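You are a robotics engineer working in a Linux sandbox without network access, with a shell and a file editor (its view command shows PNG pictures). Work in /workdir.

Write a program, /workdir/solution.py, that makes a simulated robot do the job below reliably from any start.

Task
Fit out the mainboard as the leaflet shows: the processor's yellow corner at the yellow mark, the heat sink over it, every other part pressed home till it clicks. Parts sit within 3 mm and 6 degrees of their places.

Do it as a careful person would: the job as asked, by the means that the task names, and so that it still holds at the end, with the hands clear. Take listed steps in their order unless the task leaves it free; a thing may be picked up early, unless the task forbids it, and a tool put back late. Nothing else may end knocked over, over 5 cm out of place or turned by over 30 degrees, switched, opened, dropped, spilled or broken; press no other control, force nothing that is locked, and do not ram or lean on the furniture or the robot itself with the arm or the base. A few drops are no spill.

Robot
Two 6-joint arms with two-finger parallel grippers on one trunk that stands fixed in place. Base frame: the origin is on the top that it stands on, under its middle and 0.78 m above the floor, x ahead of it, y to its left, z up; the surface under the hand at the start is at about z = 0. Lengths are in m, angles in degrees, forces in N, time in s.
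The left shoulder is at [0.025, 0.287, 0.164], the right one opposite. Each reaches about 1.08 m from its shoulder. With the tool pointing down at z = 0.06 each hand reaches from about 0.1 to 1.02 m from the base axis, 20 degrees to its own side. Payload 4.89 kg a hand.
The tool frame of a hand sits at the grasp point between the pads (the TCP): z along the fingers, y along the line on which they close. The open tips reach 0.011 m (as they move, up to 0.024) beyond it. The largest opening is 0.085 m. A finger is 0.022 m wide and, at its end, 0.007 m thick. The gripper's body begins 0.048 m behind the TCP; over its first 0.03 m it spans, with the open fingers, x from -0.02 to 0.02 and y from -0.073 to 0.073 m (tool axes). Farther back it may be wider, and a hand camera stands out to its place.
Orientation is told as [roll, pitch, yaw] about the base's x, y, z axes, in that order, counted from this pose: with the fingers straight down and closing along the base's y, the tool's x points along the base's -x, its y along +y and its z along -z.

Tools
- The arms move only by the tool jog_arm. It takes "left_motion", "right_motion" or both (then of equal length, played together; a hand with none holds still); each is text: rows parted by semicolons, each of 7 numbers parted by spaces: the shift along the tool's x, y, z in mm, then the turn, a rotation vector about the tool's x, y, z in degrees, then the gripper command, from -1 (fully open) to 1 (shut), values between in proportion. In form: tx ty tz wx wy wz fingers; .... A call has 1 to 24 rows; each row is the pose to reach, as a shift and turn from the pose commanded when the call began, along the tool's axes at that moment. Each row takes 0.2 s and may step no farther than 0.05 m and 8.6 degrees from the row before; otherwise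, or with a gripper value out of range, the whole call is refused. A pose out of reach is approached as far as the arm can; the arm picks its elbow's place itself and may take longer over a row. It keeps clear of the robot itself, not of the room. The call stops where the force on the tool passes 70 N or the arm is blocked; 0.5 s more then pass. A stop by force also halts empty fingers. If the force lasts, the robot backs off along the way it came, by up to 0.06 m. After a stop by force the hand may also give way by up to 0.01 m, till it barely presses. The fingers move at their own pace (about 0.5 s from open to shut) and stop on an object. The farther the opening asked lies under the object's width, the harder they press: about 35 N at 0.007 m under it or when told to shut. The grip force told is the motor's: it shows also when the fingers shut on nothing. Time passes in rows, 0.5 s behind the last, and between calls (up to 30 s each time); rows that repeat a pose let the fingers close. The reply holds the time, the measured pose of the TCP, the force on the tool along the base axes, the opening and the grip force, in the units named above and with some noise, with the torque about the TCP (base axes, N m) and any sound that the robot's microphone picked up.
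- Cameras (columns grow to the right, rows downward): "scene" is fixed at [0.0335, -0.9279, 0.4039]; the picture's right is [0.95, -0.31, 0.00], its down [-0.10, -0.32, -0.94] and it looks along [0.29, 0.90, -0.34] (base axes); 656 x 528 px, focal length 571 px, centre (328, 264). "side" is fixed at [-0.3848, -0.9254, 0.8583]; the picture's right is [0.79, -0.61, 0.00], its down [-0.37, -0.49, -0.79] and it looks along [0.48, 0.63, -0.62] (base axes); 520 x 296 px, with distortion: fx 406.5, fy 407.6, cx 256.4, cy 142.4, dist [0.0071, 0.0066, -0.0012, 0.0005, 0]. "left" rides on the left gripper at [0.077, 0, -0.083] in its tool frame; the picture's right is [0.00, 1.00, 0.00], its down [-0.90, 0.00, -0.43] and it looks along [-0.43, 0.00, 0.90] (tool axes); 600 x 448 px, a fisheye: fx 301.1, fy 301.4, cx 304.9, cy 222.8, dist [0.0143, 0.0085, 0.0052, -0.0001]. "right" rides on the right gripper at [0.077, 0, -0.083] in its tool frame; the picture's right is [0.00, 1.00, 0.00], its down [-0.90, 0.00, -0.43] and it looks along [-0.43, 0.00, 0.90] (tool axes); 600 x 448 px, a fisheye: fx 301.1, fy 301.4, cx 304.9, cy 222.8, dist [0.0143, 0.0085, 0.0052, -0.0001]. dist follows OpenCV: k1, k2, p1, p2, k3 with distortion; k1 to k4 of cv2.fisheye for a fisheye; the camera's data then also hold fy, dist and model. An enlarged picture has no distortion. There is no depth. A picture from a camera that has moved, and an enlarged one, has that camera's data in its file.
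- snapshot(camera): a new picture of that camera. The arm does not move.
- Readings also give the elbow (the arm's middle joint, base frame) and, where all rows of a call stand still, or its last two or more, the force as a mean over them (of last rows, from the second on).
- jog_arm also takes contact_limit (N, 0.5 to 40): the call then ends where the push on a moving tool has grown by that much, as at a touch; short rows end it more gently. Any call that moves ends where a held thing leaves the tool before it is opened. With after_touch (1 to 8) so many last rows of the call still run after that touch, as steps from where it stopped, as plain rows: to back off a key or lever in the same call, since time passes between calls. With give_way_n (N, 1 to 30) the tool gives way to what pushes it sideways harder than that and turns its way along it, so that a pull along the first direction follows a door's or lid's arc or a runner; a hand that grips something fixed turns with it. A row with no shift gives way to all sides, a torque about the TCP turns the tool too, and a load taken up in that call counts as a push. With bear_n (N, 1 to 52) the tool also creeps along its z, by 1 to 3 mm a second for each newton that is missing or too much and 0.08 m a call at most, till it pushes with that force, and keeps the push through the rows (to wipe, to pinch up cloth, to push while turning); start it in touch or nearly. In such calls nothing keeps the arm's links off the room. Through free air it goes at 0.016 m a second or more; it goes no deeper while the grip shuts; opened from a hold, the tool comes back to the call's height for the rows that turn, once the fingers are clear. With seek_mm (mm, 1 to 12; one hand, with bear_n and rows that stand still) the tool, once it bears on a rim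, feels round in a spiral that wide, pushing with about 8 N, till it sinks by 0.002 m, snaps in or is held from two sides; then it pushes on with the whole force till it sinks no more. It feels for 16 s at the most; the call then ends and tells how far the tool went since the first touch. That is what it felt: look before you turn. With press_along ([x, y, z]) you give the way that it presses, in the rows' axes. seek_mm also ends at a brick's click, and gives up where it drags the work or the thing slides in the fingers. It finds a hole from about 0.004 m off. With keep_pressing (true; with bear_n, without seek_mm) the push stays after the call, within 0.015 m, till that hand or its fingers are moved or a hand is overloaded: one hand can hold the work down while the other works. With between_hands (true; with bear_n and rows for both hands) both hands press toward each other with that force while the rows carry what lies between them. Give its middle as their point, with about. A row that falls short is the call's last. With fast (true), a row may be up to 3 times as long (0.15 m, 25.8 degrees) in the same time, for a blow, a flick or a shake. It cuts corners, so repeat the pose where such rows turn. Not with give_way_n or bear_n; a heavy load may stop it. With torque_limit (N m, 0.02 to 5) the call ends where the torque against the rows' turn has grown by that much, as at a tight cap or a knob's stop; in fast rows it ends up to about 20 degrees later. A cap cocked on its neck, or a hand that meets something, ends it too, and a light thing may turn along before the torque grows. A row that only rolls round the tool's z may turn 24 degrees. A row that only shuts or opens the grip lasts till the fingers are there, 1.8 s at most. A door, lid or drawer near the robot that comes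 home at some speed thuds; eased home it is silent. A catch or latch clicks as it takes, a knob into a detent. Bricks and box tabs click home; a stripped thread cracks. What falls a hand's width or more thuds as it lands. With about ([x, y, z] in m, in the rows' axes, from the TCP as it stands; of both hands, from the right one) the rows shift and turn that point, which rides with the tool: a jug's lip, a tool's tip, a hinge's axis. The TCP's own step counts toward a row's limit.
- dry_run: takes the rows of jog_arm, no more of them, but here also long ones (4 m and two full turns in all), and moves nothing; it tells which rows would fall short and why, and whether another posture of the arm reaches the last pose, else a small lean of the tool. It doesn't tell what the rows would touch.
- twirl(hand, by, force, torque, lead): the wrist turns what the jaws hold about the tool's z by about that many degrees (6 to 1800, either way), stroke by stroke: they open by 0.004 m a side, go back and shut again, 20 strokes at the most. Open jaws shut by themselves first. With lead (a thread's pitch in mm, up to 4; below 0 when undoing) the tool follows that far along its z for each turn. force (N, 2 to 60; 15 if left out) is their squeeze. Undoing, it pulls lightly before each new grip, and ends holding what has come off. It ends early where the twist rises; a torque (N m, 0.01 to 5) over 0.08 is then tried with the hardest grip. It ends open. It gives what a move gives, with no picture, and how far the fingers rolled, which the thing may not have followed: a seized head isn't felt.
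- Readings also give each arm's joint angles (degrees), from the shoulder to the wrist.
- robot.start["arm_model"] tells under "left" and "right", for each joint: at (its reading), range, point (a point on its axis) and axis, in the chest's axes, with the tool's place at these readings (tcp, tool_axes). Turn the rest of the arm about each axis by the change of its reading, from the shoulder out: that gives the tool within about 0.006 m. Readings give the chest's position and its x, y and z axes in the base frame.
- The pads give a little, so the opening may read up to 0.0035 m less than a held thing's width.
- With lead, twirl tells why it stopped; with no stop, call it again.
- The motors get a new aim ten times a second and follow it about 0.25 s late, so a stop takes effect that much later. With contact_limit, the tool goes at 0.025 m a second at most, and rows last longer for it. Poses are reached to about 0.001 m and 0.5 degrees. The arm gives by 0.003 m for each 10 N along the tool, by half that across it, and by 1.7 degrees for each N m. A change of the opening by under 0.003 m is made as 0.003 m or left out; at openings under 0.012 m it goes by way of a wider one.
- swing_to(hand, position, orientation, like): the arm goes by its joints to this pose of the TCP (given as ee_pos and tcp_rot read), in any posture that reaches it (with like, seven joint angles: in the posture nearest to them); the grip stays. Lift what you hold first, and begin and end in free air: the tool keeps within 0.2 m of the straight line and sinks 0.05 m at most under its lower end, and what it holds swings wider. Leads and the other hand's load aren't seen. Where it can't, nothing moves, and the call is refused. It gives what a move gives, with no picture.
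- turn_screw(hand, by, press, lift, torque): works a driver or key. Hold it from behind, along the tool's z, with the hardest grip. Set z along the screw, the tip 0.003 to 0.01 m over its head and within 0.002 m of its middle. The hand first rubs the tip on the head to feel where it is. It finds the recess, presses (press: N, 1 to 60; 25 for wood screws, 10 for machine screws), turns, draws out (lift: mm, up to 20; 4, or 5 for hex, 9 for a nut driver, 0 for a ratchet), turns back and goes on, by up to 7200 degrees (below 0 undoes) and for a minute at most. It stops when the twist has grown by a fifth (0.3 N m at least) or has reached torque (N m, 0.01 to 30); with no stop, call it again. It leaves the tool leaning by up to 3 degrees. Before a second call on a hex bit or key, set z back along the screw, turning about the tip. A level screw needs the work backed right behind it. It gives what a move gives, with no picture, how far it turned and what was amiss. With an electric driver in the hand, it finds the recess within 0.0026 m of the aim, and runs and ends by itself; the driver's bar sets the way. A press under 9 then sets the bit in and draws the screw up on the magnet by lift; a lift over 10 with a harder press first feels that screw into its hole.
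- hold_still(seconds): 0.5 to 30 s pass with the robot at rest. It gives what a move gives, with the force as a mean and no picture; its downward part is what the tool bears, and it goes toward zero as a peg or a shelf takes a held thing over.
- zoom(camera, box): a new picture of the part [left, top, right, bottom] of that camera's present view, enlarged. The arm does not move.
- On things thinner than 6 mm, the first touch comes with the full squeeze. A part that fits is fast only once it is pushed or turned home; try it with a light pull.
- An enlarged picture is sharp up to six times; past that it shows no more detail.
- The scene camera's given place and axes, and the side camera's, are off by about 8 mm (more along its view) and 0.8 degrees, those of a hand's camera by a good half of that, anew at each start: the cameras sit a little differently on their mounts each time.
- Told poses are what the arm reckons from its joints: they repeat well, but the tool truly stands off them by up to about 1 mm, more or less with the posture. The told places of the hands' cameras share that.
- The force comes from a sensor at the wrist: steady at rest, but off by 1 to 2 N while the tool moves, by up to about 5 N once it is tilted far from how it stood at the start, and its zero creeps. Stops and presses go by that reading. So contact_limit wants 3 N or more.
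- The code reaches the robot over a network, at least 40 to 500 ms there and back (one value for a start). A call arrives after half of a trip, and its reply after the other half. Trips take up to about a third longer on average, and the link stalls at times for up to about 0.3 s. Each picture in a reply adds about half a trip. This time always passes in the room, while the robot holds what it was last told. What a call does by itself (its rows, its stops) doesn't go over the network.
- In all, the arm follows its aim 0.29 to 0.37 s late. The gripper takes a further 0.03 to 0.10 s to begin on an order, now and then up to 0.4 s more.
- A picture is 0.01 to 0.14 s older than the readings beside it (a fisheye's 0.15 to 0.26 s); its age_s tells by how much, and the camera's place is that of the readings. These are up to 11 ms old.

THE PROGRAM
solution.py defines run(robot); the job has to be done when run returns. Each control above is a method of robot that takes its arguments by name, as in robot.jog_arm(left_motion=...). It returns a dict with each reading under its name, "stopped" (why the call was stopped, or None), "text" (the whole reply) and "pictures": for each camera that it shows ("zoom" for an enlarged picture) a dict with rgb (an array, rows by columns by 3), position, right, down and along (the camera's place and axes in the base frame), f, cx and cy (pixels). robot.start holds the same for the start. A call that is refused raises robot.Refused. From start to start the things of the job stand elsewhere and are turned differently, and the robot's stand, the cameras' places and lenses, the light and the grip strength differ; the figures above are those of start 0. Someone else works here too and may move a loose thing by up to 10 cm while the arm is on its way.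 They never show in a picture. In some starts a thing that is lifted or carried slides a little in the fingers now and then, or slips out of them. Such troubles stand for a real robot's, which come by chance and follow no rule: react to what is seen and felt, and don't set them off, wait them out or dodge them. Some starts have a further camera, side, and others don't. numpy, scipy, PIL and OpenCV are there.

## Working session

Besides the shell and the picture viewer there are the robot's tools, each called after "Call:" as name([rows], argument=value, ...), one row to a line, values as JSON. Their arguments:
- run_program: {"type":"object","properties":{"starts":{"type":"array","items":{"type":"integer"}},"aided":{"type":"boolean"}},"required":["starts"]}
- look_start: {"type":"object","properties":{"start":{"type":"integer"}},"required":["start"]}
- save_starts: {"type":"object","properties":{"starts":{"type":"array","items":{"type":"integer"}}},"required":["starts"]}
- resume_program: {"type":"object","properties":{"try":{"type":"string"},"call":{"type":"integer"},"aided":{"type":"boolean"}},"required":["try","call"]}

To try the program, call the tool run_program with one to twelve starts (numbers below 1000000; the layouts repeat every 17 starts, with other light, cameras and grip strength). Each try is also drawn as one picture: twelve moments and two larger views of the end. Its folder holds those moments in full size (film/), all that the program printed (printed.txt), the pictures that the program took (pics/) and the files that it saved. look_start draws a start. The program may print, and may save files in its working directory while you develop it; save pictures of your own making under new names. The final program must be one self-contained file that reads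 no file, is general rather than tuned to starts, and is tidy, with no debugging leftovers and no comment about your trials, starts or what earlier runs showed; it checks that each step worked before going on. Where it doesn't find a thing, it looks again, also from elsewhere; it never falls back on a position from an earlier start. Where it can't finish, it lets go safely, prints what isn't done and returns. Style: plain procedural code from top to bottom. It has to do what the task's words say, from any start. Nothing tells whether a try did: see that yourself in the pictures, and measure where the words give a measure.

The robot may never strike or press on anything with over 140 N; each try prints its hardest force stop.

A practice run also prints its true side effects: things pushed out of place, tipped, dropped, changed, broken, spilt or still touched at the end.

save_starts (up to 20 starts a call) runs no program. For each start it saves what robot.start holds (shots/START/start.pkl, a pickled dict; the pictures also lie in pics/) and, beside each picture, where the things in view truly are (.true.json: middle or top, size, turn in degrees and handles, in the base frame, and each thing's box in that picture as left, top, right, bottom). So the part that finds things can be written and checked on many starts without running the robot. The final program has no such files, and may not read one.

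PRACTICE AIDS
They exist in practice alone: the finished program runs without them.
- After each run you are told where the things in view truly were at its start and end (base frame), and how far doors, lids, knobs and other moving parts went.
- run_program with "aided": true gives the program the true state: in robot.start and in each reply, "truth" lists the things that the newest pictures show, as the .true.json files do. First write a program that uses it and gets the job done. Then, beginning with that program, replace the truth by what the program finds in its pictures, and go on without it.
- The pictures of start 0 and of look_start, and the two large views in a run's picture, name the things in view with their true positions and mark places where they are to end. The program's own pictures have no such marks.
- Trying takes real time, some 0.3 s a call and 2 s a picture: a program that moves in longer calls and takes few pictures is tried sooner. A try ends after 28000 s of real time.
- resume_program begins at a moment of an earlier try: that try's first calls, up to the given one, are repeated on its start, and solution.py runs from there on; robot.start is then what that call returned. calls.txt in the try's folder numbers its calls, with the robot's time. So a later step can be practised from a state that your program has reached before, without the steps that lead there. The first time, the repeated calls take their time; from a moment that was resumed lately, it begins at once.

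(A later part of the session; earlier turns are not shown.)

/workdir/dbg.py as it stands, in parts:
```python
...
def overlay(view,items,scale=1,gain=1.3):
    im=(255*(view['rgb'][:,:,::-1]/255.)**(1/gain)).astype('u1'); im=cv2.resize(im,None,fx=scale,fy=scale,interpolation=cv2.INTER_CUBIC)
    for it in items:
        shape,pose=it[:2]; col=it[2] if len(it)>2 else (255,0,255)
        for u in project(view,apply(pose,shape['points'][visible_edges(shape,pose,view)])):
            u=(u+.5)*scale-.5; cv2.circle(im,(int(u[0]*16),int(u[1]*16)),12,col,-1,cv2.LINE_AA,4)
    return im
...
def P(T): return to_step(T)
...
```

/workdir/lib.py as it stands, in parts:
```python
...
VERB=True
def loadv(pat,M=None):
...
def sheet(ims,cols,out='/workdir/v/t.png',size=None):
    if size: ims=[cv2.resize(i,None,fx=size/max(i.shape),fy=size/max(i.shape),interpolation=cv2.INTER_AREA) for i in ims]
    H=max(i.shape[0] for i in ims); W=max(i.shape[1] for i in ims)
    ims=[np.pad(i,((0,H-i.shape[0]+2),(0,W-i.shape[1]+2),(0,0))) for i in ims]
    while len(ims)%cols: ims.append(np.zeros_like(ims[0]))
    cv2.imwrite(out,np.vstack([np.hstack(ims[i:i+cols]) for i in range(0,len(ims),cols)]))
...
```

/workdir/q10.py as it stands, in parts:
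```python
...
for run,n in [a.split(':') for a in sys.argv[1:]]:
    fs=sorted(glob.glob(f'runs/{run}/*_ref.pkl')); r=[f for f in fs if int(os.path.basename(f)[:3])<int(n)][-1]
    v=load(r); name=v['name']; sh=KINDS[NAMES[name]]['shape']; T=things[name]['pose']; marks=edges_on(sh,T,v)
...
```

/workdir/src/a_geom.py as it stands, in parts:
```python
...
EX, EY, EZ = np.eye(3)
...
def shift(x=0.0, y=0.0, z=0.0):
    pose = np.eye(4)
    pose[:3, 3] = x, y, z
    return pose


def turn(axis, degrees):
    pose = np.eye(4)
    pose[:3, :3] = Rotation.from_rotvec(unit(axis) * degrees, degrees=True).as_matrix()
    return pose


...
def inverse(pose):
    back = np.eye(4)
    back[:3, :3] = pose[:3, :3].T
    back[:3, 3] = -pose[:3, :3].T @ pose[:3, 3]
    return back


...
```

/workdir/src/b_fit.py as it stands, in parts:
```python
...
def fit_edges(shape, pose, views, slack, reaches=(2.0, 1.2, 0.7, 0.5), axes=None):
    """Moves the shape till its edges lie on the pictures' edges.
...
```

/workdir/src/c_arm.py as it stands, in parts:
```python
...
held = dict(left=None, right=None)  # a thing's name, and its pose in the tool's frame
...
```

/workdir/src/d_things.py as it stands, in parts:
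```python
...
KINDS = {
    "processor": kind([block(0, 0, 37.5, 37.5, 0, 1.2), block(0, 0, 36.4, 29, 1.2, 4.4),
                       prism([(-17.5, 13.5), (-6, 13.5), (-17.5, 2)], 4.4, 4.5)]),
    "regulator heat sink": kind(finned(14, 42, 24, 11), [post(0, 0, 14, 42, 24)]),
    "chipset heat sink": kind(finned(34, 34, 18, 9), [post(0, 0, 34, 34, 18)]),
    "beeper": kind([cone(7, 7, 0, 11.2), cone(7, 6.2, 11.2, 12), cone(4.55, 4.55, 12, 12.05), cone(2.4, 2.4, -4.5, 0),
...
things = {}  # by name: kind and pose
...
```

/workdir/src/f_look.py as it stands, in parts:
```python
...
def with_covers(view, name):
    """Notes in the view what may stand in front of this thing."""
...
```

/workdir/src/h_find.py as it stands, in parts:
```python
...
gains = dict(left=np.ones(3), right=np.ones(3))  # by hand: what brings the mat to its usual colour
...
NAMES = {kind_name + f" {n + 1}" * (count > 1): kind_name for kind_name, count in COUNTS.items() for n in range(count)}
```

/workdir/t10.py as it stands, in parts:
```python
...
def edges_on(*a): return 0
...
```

```bash
cd /workdir; for r in runs/02[234]_*; do grep -B3 "\] touch" $r/log.txt | awk -v r=$r '/_hand_/{n=$2} /\] touch/{ if ($0 !~ /[0-9] +touch|snap/) print r, n, $0 }'; done | cut -c1-220; echo; grep -h "\] touch" runs/02[234]_*/log.txt | wc -l; sed -n '/198_/,$p' runs/024_start12/log.txt | cut -c1-200 | head -40
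```

```text
runs/022_start4 097_hand_pin4 [818] touch [178.9 120.6  28.3] F [-0.1 -0.4  4.1] w 13.5  [ 1.  -0.5  0.2  0.   0.1  0.1]
runs/022_start6 116_hand_pin3 [1277] touch [ 463.4 -230.8   27.4] F [0.1 0.3 1. ] w 13.2  [ 1.6 -0.9  0.5  0.  -0.  -0.1]
runs/022_start6 137_hand_yellowcard [1506] touch [679.7 403.3  28.3] F [-0.3  0.5  3.2] w 2.0  [-1.2  0.6 -0.4  0.2 -0.1 -0.3]
runs/022_start6 140_hand_yellowcard [1534] touch [630.1 452.3  28.2] F [-0.7  0.4  4.6] w 2.0  [-1.   0.9 -1.2  0.2  0.  -0.1]
runs/022_start6 161_hand_yellowcard [1733] touch [679.9 478.4  28.2] F [-0.3 -0.3  3.4] w 2.0  [-0.7  0.4  0.2 -0.  -0.   0.2]
runs/022_start6 167_hand_yellowcard [1789] touch [680.  477.9  28.7] F [-0.5  0.3  3.5] w 2.0  [-0.9  0.6 -0.1  0.1  0.   0.2]
runs/022_start6 170_hand_yellowcard [1817] touch [629.5 428.1  28.2] F [-1.1  2.3  3.5] w 2.0  [-1.   0.   0.4 -0.   0.   0.1]
runs/023_start5 136_hand_pin3 [1382] touch [ 466.2 -461.3   27.8] F [-0.3  0.7  3.8] w 13.6  [ 0.8 -0.   0.3  0.3 -0.2 -0.1]
runs/023_start5 187_hand_bluecard [1832] touch [315.   26.3  91.4] F [5.2 1.6 4.1] w 2.1  [ 0.3 -0.5 -1.3 -0.3  0.2  0.2]
runs/024_start12 143_hand_pin1 [1204] touch [ 346.8 -238.    39.7] F [-1.3 -0.5  4.8] w 13.3  [-0.6 -0.1 -0.6  0.2  0.3  0.1]
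runs/024_start12 200_hand_bluecard [1623] touch [251.1 126.4  98.3] F [ 0.3  0.3 -2.8] w 2.0  [ 0.4 -0.1 -2.1 -0.   0.1  0.2]
runs/024_start15 133_hand_pin3 [1249] touch [ 391.1 -306.6   41.5] F [-1.5  0.1  6.2] w 13.3  [-0.1 -0.1  0.4 -0.2  0.2  0. ]

230
[1606] 198_pre_bluecard moved [ 0.2 -0.4  0.2  0.1 -0.2 -0.3] score 0.61
[1610] down [378.2 384.3  33.9] F [ 0.6 -0.4  0.7] w 12.5  
[1611] shut [378.3 384.4  33.9] F [ 0.8 -0.2  0.9] w 2.0  
[1613] lifted [378.5 384.9  58.1] F [ 0.5 -0.1 -0.8] w 2.0  
[1613] note load 1.3
[1619] note slid [-6.8  0.   4.3 -0.1  8.4  0.1] 0.44 216
[1619] 200_hand_bluecard moved [-4.1  0.  -7.8  0.   8.4 -0.4] score 0.43
[1619] 201_seat_board moved [-0.3 -0.2  0.1 -0.   0.  -0. ] score 0.43
[1623] touch [251.1 126.4  98.3] F [ 0.3  0.3 -2.8] w 2.0  [ 0.4 -0.1 -2.1 -0.   0.1  0.2]
[1624] open [251.  126.4  98.3] F [ 0.2  0.4 -1.6] w 11.9  
[1632] 202_seated_bluecard moved [-0.2  0.3  2.3  0.8  0.  -0.8] score 0.20
[1632] note offset [ 0.08  0.62  0.12  0.71  0.14 -0.62]
[1637] 203_close_bluecard 2 [0.95, 0.65, 0.46] at [228.8  55.9  38.5] up [-0.8  -0.01  0.6 ] x [ 0.6  -0.03  0.8 ]
[1644] 204_close_bluecard 2 [0.94, 0.93, 0.61] at [228.6  55.8  38.2] up [-0.8  -0.01  0.6 ] x [ 0.6  -0.03  0.8 ]
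[1644] note no move blue card
[1653] drag [228.3  55.7  83.8] F [-0.5  0.1  0. ] w 0.0  
[1654] dragged [231.3  60.4  80. ] F [-0.2 -0.5 -0.4] w 0.0  
[1661] 205_close_bluecard 2 [0.92, 0.63, 0.42] at [229.5  56.   36.9] up [-0.8  0.   0.6] x [ 0.6  -0.02  0.8 ]
[1661] note no move blue card
[1669] drag [229.1  55.9  81.5] F [-0.1  0.  -0.2] w 0.0  
[1671] dragged [230.8  60.4  76.8] F [-0.4 -0.4 -0.5] w 0.0  
[1678] 206_close_bluecard 2 [0.82, 0.44, 0.33] at [229.1  55.8  37.3] up [-0.8  -0.01  0.6 ] x [ 0.6  -0.03  0.8 ]
[1678] note no move blue card
[1687] drag [229.4  55.4  83.2] F [ 0.3  0.2 -0.7] w 0.0  
[1688] dragged [230.3  60.3  78.6] F [ 0.3 -0.2 -0.5] w 0.0  
[1694] 207_close_bluecard 2 [0.88, 0.64, 0.4] at [229.5  55.7  35.4] up [-0.81  0.    0.59] x [ 0.59 -0.03  0.81]
[1694] note no move blue card
[1702] drag [229.6  56.2  80.4] F [ 0.2 -0.6 -0.7] w 0.0  
[1704] dragged [230.9  60.6  76. ] F [ 0.2 -0.7  1. ] w 0.0  
[1709] 208_close_bluecard 2 [0.76, 0.45, 0.33] at [229.2  56.   36.9] up [-0.8 -0.   0.6] x [ 0.6  -0.02  0.8 ]
[1709] note no move blue card
[1718] drag [229.5  56.   82. ] F [-0.1 -0.1 -0.2] w 0.0  
[1719] dragged [230.3  60.7  77.5] F [ 0.   0.  -0.8] w 0.0  
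[1724] 209_close_bluecard 2 [0.91, 0.63, 0.41] at [229.5  55.8  35.4] up [-0.81 -0.    0.59] x [ 0.59 -0.03  0.81]
[1724] note no move blue card
[1733] drag [228.8  56.2  80.2] F [-0.3 -0.4 -0.4] w 0.0  
[1734] dragged [230.9  60.8  76.2] F [ 0.9 -1.5  0.6] w 0.0  
[1740] 210_close_bluecard 2 [0.83, 0.46, 0.33] at [229.1  55.9  37.2] up [-0.8  -0.01  0.6 ] x [ 0.6  -0.03  0.8 ]
[1740] note no move blue card
[1748] drag [229.   55.9  82.8] F [ 0.  -0.1 -0.5] w 0.0  
```

```bash
cd /workdir; cat > t16.py <<'EOF'
exec(open('lib.py').read()); VERB=False
def load(f):
    v=loadv(f)[0]; things.clear(); things.update(v['things']); held.update(v['held']); gains.update(v['gains']); v['name']=held[v['hand']][0]; return with_covers(v,v['name'])
ims=[]
for run in sys.argv[2:]:
  for f in sorted(glob.glob(f'runs/{run}/*_hand_*{sys.argv[1]}*.pkl')):
    n=int(os.path.basename(f)[:3])
    r=[g for g in sorted(glob.glob(f'runs/{run}/*_ref.pkl')) if int(os.path.basename(g)[:3])<n][-1]
    v=load(r); name=v['name']; sh=KINDS[NAMES[name]]['shape']; T=things[name]['pose']; marks=edges_on(sh,T,v); grip=inverse(v['tool'])@T
    w=load(f); pads=w['tool']@shift(z=15); before=w['tool']@grip
    starts=[shift(z=-down)@pads@shift(aside)@turn(EY,swing)@inverse(pads)@before for down in (0,3,6,9) for aside in (0,2.5,-2.5) for swing in (0,7,-7,16,-16)[:3 if aside else 5]]
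    fits=[fit_edges(marks,s,[w],(1,0.2,1.2,0.7,3,0.7),axes=pads) for s in starts]
    ms=[fit_edges(sh,p,[w],(0.5,0.15,0.7,0.5,2,0.5),axes=pads)[1] for p,_ in fits]
    D=lambda p:P(inverse(pads)@p@inverse(before)@pads).round(1)
    far=[i for i in range(len(fits)) if np.abs(D(fits[i][0])-D(fits[0][0])).max()>1.5]; b=max(far,key=lambda i:fits[i][1])
    print(run,n,name,len(marks['points']),'null %.2f %.2f'%(fits[0][1],ms[0]),D(fits[0][0]),'alt %.2f %.2f'%(fits[b][1],ms[b]),D(fits[b][0]))
    ims+=[overlay(v,[(marks,T)]),overlay(w,[(marks,before)])]
sheet(ims[:12],4,size=450)
EOF
python3 t16.py card 023_start5 024_start12 024_start13 024_start14 024_start15
```

```text
023_start5 176 yellow card 916 null 0.62 0.66 [-0.1  0.  -0.1 -0.  -0.1  0. ] alt 0.58 0.71 [-0.1  0.2  1.6 -0.4  1.2 -0.1]
023_start5 180 yellow card 333 null 0.63 0.64 [-0.4  0.  -0.2 -0.3  2.7 -0.2] alt 0.57 0.52 [-2.  -0.  -0.2  0.2  6.6  0.2]
023_start5 187 blue card 124 null 0.43 0.32 [-0.   0.   0.2 -0.3  1.3  0.3] alt 0.37 0.19 [-2.4 -0.   1.1 -0.3  4.8  0.7]
024_start12 193 yellow card 336 null 0.62 0.75 [-0.3  0.   0.  -0.2  0.1 -0.1] alt 0.55 0.70 [-2.3 -0.1  2.   0.3 -0.2  0.5]
024_start12 200 blue card 207 null 0.38 0.35 [-0.2  0.  -0.3 -0.  -0.3  0.1] alt 0.39 0.32 [ 0.2 -0.  -0.  -0.1  5.9  0.2]
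024_start13 167 yellow card 117 null 0.80 0.49 [-0.2  0.   0.3 -0.   0.3 -0.3] alt 0.70 0.44 [-0.   0.  -0.6  0.3  4.5  0.1]
024_start13 171 yellow card 220 null 0.59 0.61 [-0.4 -0.   0.1 -0.2  0.5 -0.2] alt 0.59 0.46 [-2.5 -0.1  1.8  0.3  0.4  0.6]
024_start13 178 blue card 124 null 0.53 0.38 [-0.5  0.   0.5 -0.8 -0.3 -0.2] alt 0.40 0.37 [-5.9 -0.   3.2 -0.3  0.   0.3]
024_start14 171 yellow card 385 null 0.39 0.51 [-0.1  0.   0.1 -0.2  0.1 -0. ] alt 0.34 0.34 [-3.2  0.1  1.2 -0.3 -0.3 -0.1]
024_start14 178 blue card 197 null 0.37 0.45 [-0.2 -0.   0.1 -0.3 -0.1 -0.1] alt 0.35 0.49 [-2.6 -0.   2.1  0.3  0.1  0.4]
024_start15 168 yellow card 1394 null 0.37 0.70 [-0.1 -0.   0.5  0.6  0.1 -0.1] alt 0.34 0.70 [-1.1 -0.   2.3  0.2  0.8 -0.2]
024_start15 175 blue card 388 null 0.47 0.49 [ 0.   0.   0.4  0.5 -0.6  0.3] alt 0.45 0.53 [ 0.1  0.1  2.8 -0.1  0.4  0.3]
024_start15 179 blue card 465 null 0.47 0.44 [ 0.2 -0.   0.9  0.8 -0.1  0. ] alt 0.44 0.40 [-0.9 -0.   2.6  0.3  0.4 -0.3]
```

View /workdir/v/t.png

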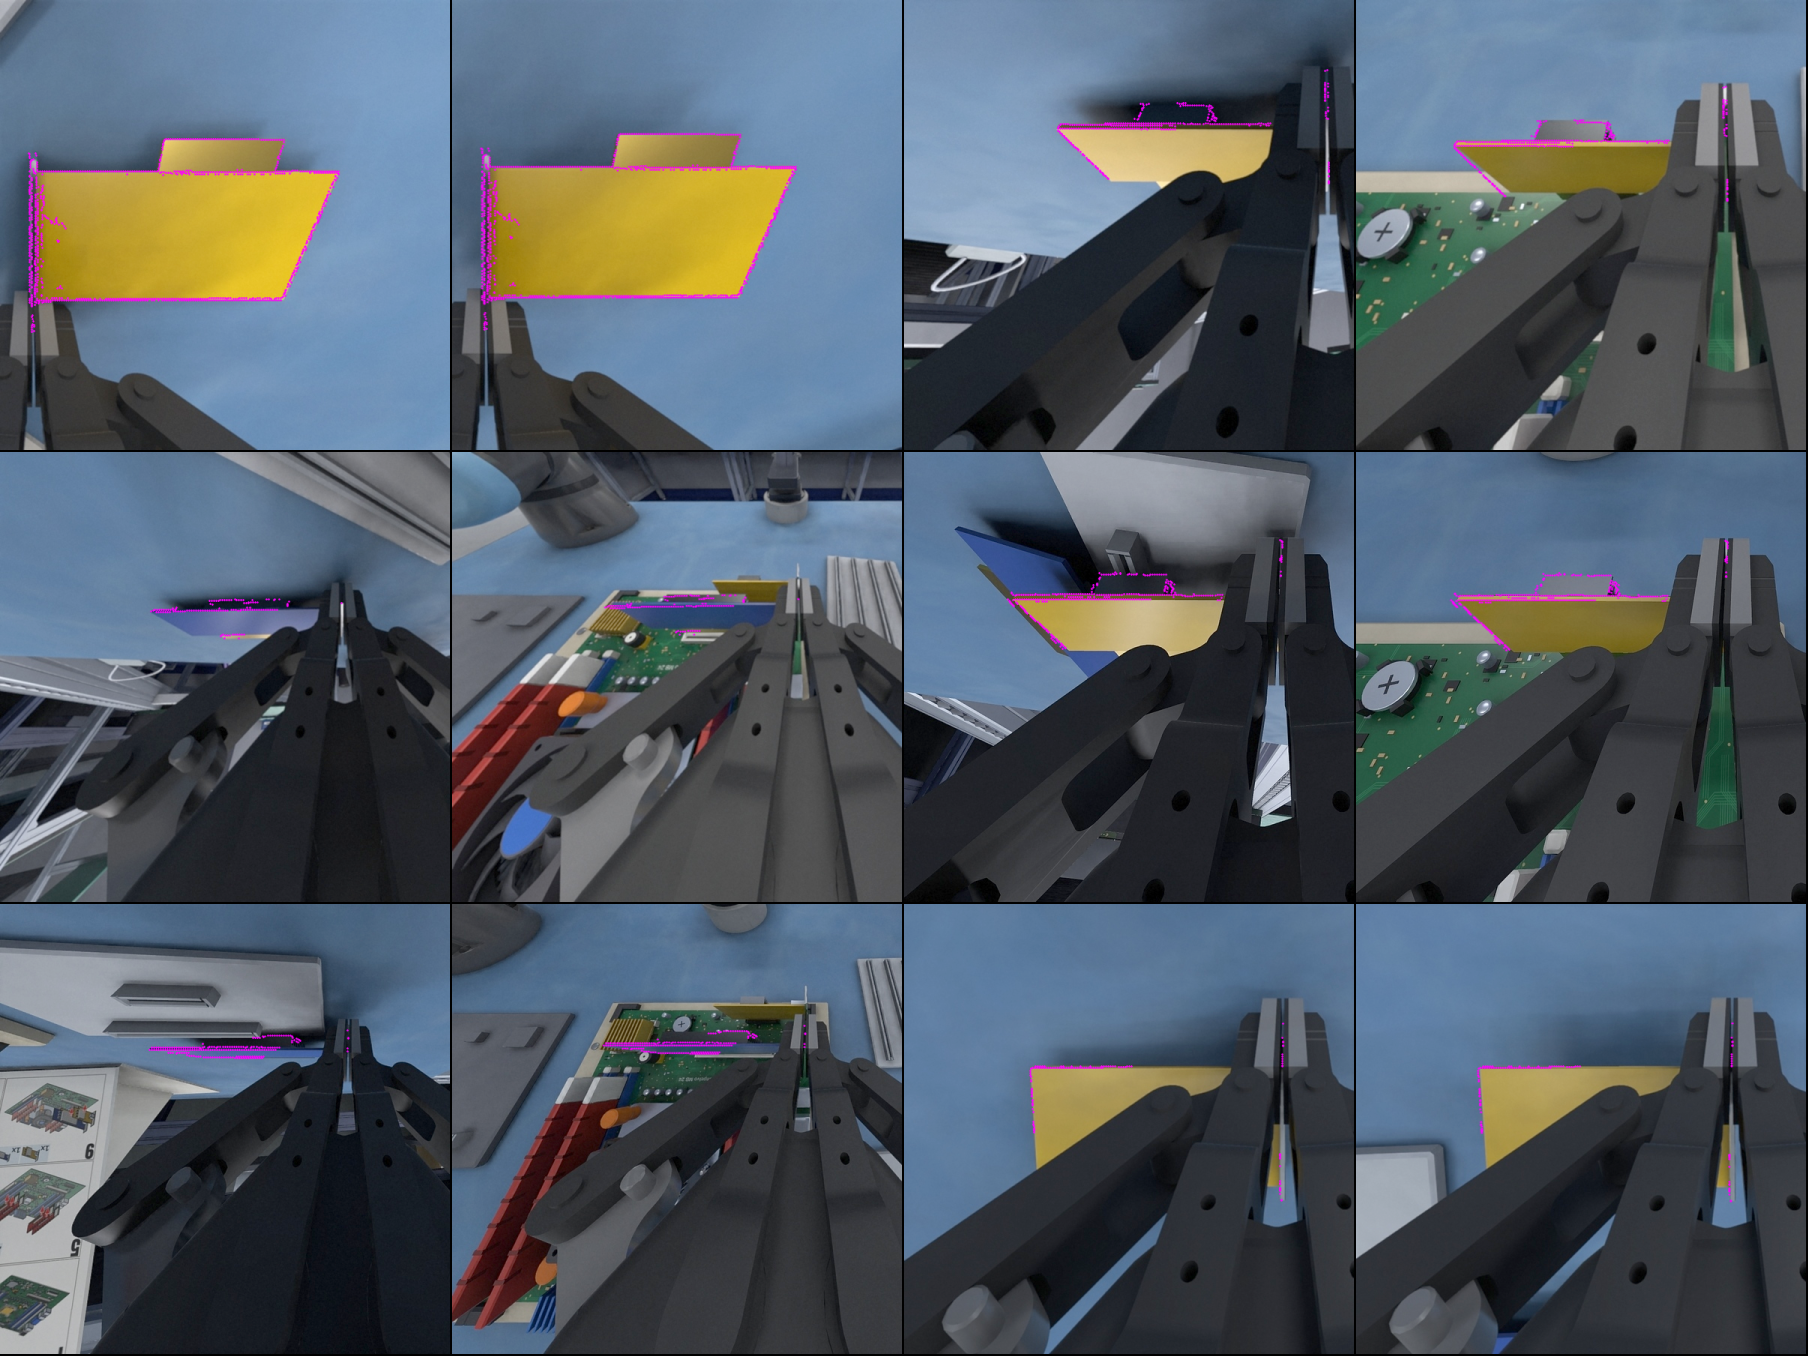

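```bash
cd /workdir; mkdir -p bak/c9; cp src/*.py bak/c9/; cat ed.py; for r in runs/02[234]_*; do grep -B3 "\] touch" $r/log.txt | awk -v r=$r '/_hand_/{n=$2} /_seat_/{f=$2} /\] touch/{ if (n ~ /card/) print r, n, f, $0; f="" }'; done | cut -c1-200; python3 t16.py stick 024_start12 023_start5
```

```text
import sys
def sub(f,*pairs):
    p='/workdir/'+(f if '.' in f else 'src/'+f+'.py'); s=open(p).read()
    for a,b in zip(pairs[::2],pairs[1::2]):
        assert s.count(a)==1,(f,s.count(a),a[:70]); s=s.replace(a,b)
    open(p,'w').write(s)
def redef(f,name,new):
    import re
    p='/workdir/'+(f if '.' in f else 'src/'+f+'.py'); s=open(p).read()
    m=re.search(r'^def '+name+r'\(.*?(?=^\S|\Z)(?<=\n)',s[0:],re.S|re.M)
    i=s.index('def '+name+'(',m.start()); j=re.search(r'\n(?=[^\s])|\Z',s[i+4:]).end()+i+4
    tail=s[j:]
    s=s[:i]+new.strip('\n')+('\n\n\n' if tail and new.strip() else '\n' if new.strip() else '')+tail
    open(p,'w').write(s)
runs/022_start4 121_hand_yellowcard 122_seat_board [1026] touch [271.6 127.5  93.1] F [ 0.2 -1.1 -0.2] w 2.0 touch [-1.  -0.2  1.2 -0.2  0.4 -0.1]
runs/022_start4 127_hand_bluecard 128_seat_board [1089] touch [312.1 127.3  96.8] F [ 1.1 -0.9 -0.5] w 2.0 touch [ 0.1 -0.2  1.5 -0.3 -0.1  0. ]
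runs/022_start6 134_hand_yellowcard  [1476] touch [614.4 411.5  32.4] F [-0.2  0.1  1.2] w 2.0 touch [-0.9  0.1 -0.4  0.1  0.1  0.1]
runs/022_start6 137_hand_yellowcard  [1506] touch [679.7 403.3  28.3] F [-0.3  0.5  3.2] w 2.0  [-1.2  0.6 -0.4  0.2 -0.1 -0.3]
runs/022_start6 140_hand_yellowcard  [1534] touch [630.1 452.3  28.2] F [-0.7  0.4  4.6] w 2.0  [-1.   0.9 -1.2  0.2  0.  -0.1]
runs/022_start6 143_hand_yellowcard  [1563] touch [680.  477.4  28.4] F [0.2 0.7 0.8] w 2.0 touch [-0.7  0.8 -0.7  0.3 -0.2  0.2]
runs/022_start6 146_hand_yellowcard  [1592] touch [629.7 429.1  28.2] F [0.5 0.8 0.7] w 2.0 touch [-0.4 -0.1  0.9 -0.2 -0.2  0.2]
runs/022_start6 149_hand_yellowcard  [1620] touch [679.4 478.2  27.8] F [0.3 0.8 1. ] w 2.0 touch [-0.9  0.  -0.1  0.1  0.1  0.1]
runs/022_start6 152_hand_yellowcard  [1649] touch [629.7 428.7  29.1] F [0.4 0.9 0.7] w 2.0 touch [-0.9  0.1  0.7 -0.2 -0.2 -0.2]
runs/022_start6 155_hand_yellowcard  [1676] touch [679.9 478.3  28. ] F [0.3 0.9 0.8] w 2.0 touch [-1.   0.4  0.5 -0.1  0.1 -0.1]
runs/022_start6 158_hand_yellowcard  [1705] touch [629.6 428.5  27.9] F [0.4 1.  1.1] w 2.0 touch [-1.1  0.2 -0.1  0.   0.1 -0.1]
runs/022_start6 161_hand_yellowcard  [1733] touch [679.9 478.4  28.2] F [-0.3 -0.3  3.4] w 2.0  [-0.7  0.4  0.2 -0.  -0.   0.2]
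runs/022_start6 164_hand_yellowcard  [1762] touch [629.8 428.4  28.6] F [0.2 1.  1. ] w 2.0 touch [-1.3  0.4 -0.   0.   0.  -0.1]
runs/022_start6 167_hand_yellowcard  [1789] touch [680.  477.9  28.7] F [-0.5  0.3  3.5] w 2.0  [-0.9  0.6 -0.1  0.1  0.   0.2]
runs/022_start6 170_hand_yellowcard  [1817] touch [629.5 428.1  28.2] F [-1.1  2.3  3.5] w 2.0  [-1.   0.   0.4 -0.   0.   0.1]
runs/022_start6 173_hand_yellowcard  [1846] touch [679.6 477.8  27.4] F [0.5 1.  1.4] w 2.0 touch [-1.   0.1 -0.1 -0.1  0.   0. ]
runs/023_start5 176_hand_yellowcard  [1708] touch [603.3 216.   28.3] F [ 1.2 -0.8  1.5] w 2.1 touch [-0.8  0.  -0.   0.2  0.2 -0.1]
runs/023_start5 180_hand_yellowcard 181_seat_board [1758] touch [274.6  26.3  89.3] F [4.7 0.9 2.4] w 2.1 touch [0.3 0.4 0.6 0.1 0.1 0.2]
runs/023_start5 187_hand_bluecard 188_seat_board [1832] touch [315.   26.3  91.4] F [5.2 1.6 4.1] w 2.1  [ 0.3 -0.5 -1.3 -0.3  0.2  0.2]
runs/024_start12 193_hand_yellowcard 194_seat_board [1554] touch [224.9 126.6  91.9] F [-1.8 -1.1 -0.1] w 2.0 touch [-0.1  0.4  5.1  0.   0.1 -0.1]
runs/024_start12 200_hand_bluecard 201_seat_board [1623] touch [251.1 126.4  98.3] F [ 0.3  0.3 -2.8] w 2.0  [ 0.4 -0.1 -2.1 -0.   0.1  0.2]
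runs/024_start13 167_hand_yellowcard  [1225] touch [381.5 438.3  31.3] F [-1.  -1.1  0.7] w 1.9 touch [-0.4  0.3 -0.7  0.1  0.2  0.1]
runs/024_start13 171_hand_yellowcard 172_seat_board [1266] touch [273.6  76.3  88.6] F [0.6 0.5 2.3] w 1.9 touch [-0.7  0.8 -0.4  0.3 -0.  -0.3]
runs/024_start13 178_hand_bluecard 179_seat_board [1331] touch [313.7  77.3  94. ] F [-2.5 -1.4 -0.1] w 1.9 touch [ 0.1  0.4  3.6 -0.2  0.2 -0.1]
runs/024_start14 171_hand_yellowcard 172_seat_board [1453] touch [275.6 126.5  87.9] F [-1.5  0.1 -0.4] w 2.0 touch [-0.1  0.4  1.   0.1  0.1 -0.2]
runs/024_start14 178_hand_bluecard 179_seat_board [1522] touch [315.1 126.7  91.5] F [-2.1  0.2 -0.1] w 2.0 touch [ 0.   0.2  0.3 -0.  -0.   0.1]
runs/024_start15 168_hand_yellowcard 169_seat_board [1581] touch [271.3 126.   94.5] F [-1.3  1.8  1.3] w 1.9 touch [ 0.   0.3  0.7 -0.1  0.2  0. ]
runs/024_start15 175_hand_bluecard  [1645] touch [435.8 443.6  27.7] F [1.  0.6 0. ] w 1.9 touch [ 0.4 -0.1 -0.9  0.3  0.1 -0.3]
runs/024_start15 179_hand_bluecard 180_seat_board [1689] touch [310.9 126.7  98.2] F [-0.3  0.5 -1.1] w 1.9 touch [-0.4  0.4  0.2  0.   0.3  0. ]
024_start12 98 memory stick 1 332 null 0.29 0.32 [ 0.3  0.   0.3 -0.  -0.3  0.1] alt 0.59 0.47 [ 0.2  0.1  8.9 -0.   1.3 -0.2]
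024_start12 104 memory stick 2 335 null 0.74 0.54 [ 0.  -0.   0.1  0.  -0.2 -0.1] alt 0.64 0.45 [-0.5  0.  -0.3  0.1 -4.1 -0.3]
024_start12 111 memory stick 4 252 null 0.74 0.53 [0.1 0.  0.1 0.  0.  0. ] alt 0.59 0.46 [-2.   0.   0.5  0.   0.9  0.1]
024_start12 117 memory stick 3 257 null 0.67 0.55 [ 0.1  0.  -0.1  0.  -0.1 -0. ] alt 0.52 0.47 [-2.2  0.   0.  -0.  -0.3 -0. ]
023_start5 54 memory stick 1 283 null 0.63 0.47 [ 0.   0.  -0.1  0.   0.  -0.1] alt 0.50 0.40 [-2.2  0.1  2.8  0.  -1.6  0. ]
023_start5 81 memory stick 3 252 null 0.69 0.46 [ 0.1 -0.  -0.2 -0.   0.1  0.1] alt 0.51 0.38 [-2.3  0.   2.7  0.  -1.3  0.2]
023_start5 87 memory stick 2 1114 null 0.69 0.62 [-0.1 -0.   0.1 -0.   0.1  0. ] alt 0.52 0.61 [-0.2  0.  -0.5  0.  -2.3 -0.2]
023_start5 90 memory stick 2 402 null 0.50 0.58 [ 0.   0.   0.1 -0.   0.1 -0. ] alt 0.41 0.35 [-2.1 -0.   0.3 -0.  -7.1  0. ]
023_start5 95 memory stick 2 282 null 0.70 0.48 [ 0.1 -0.  -0.1  0.  -0.   0.1] alt 0.59 0.39 [-2.2  0.   2.9  0.  -2.1  0.1]
023_start5 101 memory stick 4 255 null 0.63 0.51 [ 0.2  0.1 -0.2  0.1  0.2  0.1] alt 0.51 0.38 [ 2.   0.  -0.7  0.1 -0.9  0.1]
```

```bash
cd /workdir; cat mock.py | head -120; cat t10.py; cat par.sh; cat xdrop.py x2.py xcache.py
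```

```text
# kinematic stand-in for the robot (dev only)
class Mock:
    def __init__(s,start):
        s.start=start; s.r=dict(start); s.r['stopped']=None; s.r['text']=''; s.rows=0; s.calls=0; s.pics=0
    class Refused(Exception): pass
    def dry_run(s,**kw): return dict(text='')
    def jog_arm(s,**kw):
        s.calls+=1; r=dict(s.r)
        for h in HANDS:
            if h+'_motion' in kw:
                rows=[np.array(x.split(),float) for x in kw[h+'_motion'].split(';')]; prev=np.zeros(7)
                for x in rows:
                    d=to_step(inverse(from_step(prev[:6]))@from_step(x[:6])); assert np.linalg.norm(d[:3])<=50 and np.linalg.norm(d[3:])<=8.6,d; prev=x
                s.rows+=len(rows); T=tool_of(h)@from_step(rows[-1][:6]); r['clock']+=.2*len(rows)+.8
                r[h+'_ee_pos']=T[:3,3]/1000; r[h+'_tcp_rot']=Rotation.from_matrix((T@DOWN)[:3,:3]).as_euler('xyz',degrees=True)
                q=joints_for(h,T)
                if q is not None: r[h+'_joint angles']=np.insert(q,2,0)
                r[h+'_width']=.085*(1-rows[-1][6])/2
        s.r=r; return r
def why(hand,tool,around):
    q=joints_for(hand,tool)
    if q is None: return 'IK'
    links, body = arm_at(hand, q)[1], carried(tool, HAND_BODY)
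    return q.round(0),np.round([gap(body, around) - 5, gap(links[2:], around) - 12, gap(body, links[3:5]) - 5,gap(np.vstack([body, links[4:]]), links[:2]) - 10],1)
import time,pickle,sys,glob
for f in sorted(glob.glob('/workdir/src/*.py')): exec(compile(open(f).read(),f,'exec'))
exec(open('mock.py').read()); np.set_printoptions(suppress=True,precision=2,linewidth=200)
s=int(sys.argv[1]); OUT=[]; G=[None]
def short(n): return n.replace(' heat sink','').replace('memory ','').replace('push ','').replace(' ','')
def DEBUG(tag,*a):
    if tag=='plan':
        name,plan,fx,places=a; OUT.append(f"{short(name)}>{fx and fx[:4]}"+(f"({plan[0][0]}{plan[1]['way'][1]})" if plan else '(NONE)')); G[0]=plan and plan[1]
    elif tag=='note' and a[0] in('TROUBLE','no move','putting back'): OUT.append('!!'+str(a))
def zoom(hand,points): now['robot'].pics+=1; return {}
def fit_thing(name,*a,**k): return things[name]['pose'],1.0
def see_in_hand(hand): things[held[hand][0]]['pose']=tool_of(hand)@held[hand][1]
def find(*a,**k): return True
def filled(*a): return 1
def load_on(h): return 0
def edges_on(*a): return 0
def with_covers(v,n): return v
def outline_view(*a): return 0
def press(hand,*a,**k): now['clicks']+=1
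def look_over_bench(): things.update(pickle.load(open(f'runs/013_start{s}/things.pk','rb'))); now['hand']='right'; return []
_o=opening_of
def opening_of(hand): return max(_o(hand),G[0]['width'] if G[0] and opening_asked[hand]<G[0]["width"]-1 else 0)
_s=slide
def slide(hand,goal,stride=20,**o): return _s(hand,shift(z=2.5)@goal if stride==3 else goal,stride,**o)
_l=look_round
def look_round(hand,points,name=None,count=2,*a):
    v=_l(hand,points,name,count,*a)
    if len(v)<count: OUT.append(f'[{len(v)} views {name} {hand}]')
    return v
_r=route
def route(hand,goal):
    r=_r(hand,goal)
    if r is None and held[hand] and len(sys.argv)>2:
        ar=np.vstack([standing_about(),arm_solids(OTHER[hand])]); st=aim_of(hand)
        print('NOROUTE',hand,st[:3,3],joints_for(hand,st).round(0),'->',goal[:3,3],why(hand,goal,ar)); pickle.dump((things,held,now['reply'],commanded,opening_asked,goal,hand),open('noroute.pk','wb')); sys.exit()
    return r
m=Mock(pickle.load(open(f'shots/{s}/start.pkl','rb'))); t0=time.time(); run(m); print(s,'calls',m.calls,'pics',m.pics,'clock %.0f cpu %.0f'%(m.r['clock'],time.time()-t0),' '.join(o for o in OUT if '>boar' not in o and '>roun' not in o or 'card' in o))
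#!/bin/bash
# par.sh script starts...
f=$1; shift; printf '%s\n' "$@" | OMP_NUM_THREADS=1 OPENBLAS_NUM_THREADS=1 xargs -P2 -n1 python3 $f

_travel=travel; DROPPED={}; RNG=np.random.default_rng(5)
def travel(hand,goal,onward=()):
    if held[hand] and abs(goal[1,3]-things['board']['pose'][1,3])<150 and goal[2,3]<125 and NAMES[held[hand][0]] not in DROPPED and NAMES[held[hand][0]] in DROPS:
        k=NAMES[held[hand][0]]; DROPPED[k]=1; rows=route(hand,goal)
        if rows:
            n=max(1,int(len(rows)*DROPS[k])); jog(hand,rows[:n]); log('INDUCED',k,n,len(rows),tool_of(hand)[:3,3].round(0))
            w=opening_of(hand); set_fingers(hand,min(85,w+16)); set_fingers(hand,0); return 'the held thing left the tool'
    return _travel(hand,goal,onward)
DROPS={}
def run(robot):
    now.update(robot=robot, reply=robot.start, hand=None)
    look_over_bench(); DROPS.update(PLANS[START[0]]); done=set()
    for step in JOB:
        if step[0] in DROPS and step[0] not in done:
            done.add(step[0]); ok=do_step(step); DEBUG("note","DONE" if ok else "FAILED",step[0]); print(step[0],ok,end='; ')
PLANS={3:{'processor':.75,'regulator heat sink':.7,'memory stick':.4},4:{'chipset heat sink':.75,'beeper':.8,'coin cell':.75},
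5:{'memory stick':.7,'yellow card':.7,'coin cell':.5},6:{'round heat sink':.7,'push pin':.8,'fan':.7}}

_lob=look_over_bench
START=[None]
def look_over_bench():
    import glob
    c=pickle.load(open('/workdir/cache.pk','rb')).get(tuple(np.round(now['robot'].start['pictures']['scene']['position'],4)))
    if c is None: return _lob()
    things.update(c['things']); mount.update(c['mount']); gains.update(c['gains']); now['hand']='right'; park('left',ASIDE); START[0]=c['s']
    for f in sorted(glob.glob(f"/workdir/runs/013_start{c['s']}/sur_*.pkl")):
        v=pickle.load(open(f,'rb'))
        if 'jpg' in v: v['rgb']=np.ascontiguousarray(cv2.imdecode(v.pop('jpg'),1)[:,:,::-1])
        v['pose']=v['tool']@mount[v['hand']]; v['subject']=ball(on_level(v,np.array([300.,300]),0),200); first_views.append(v)
    return []
```

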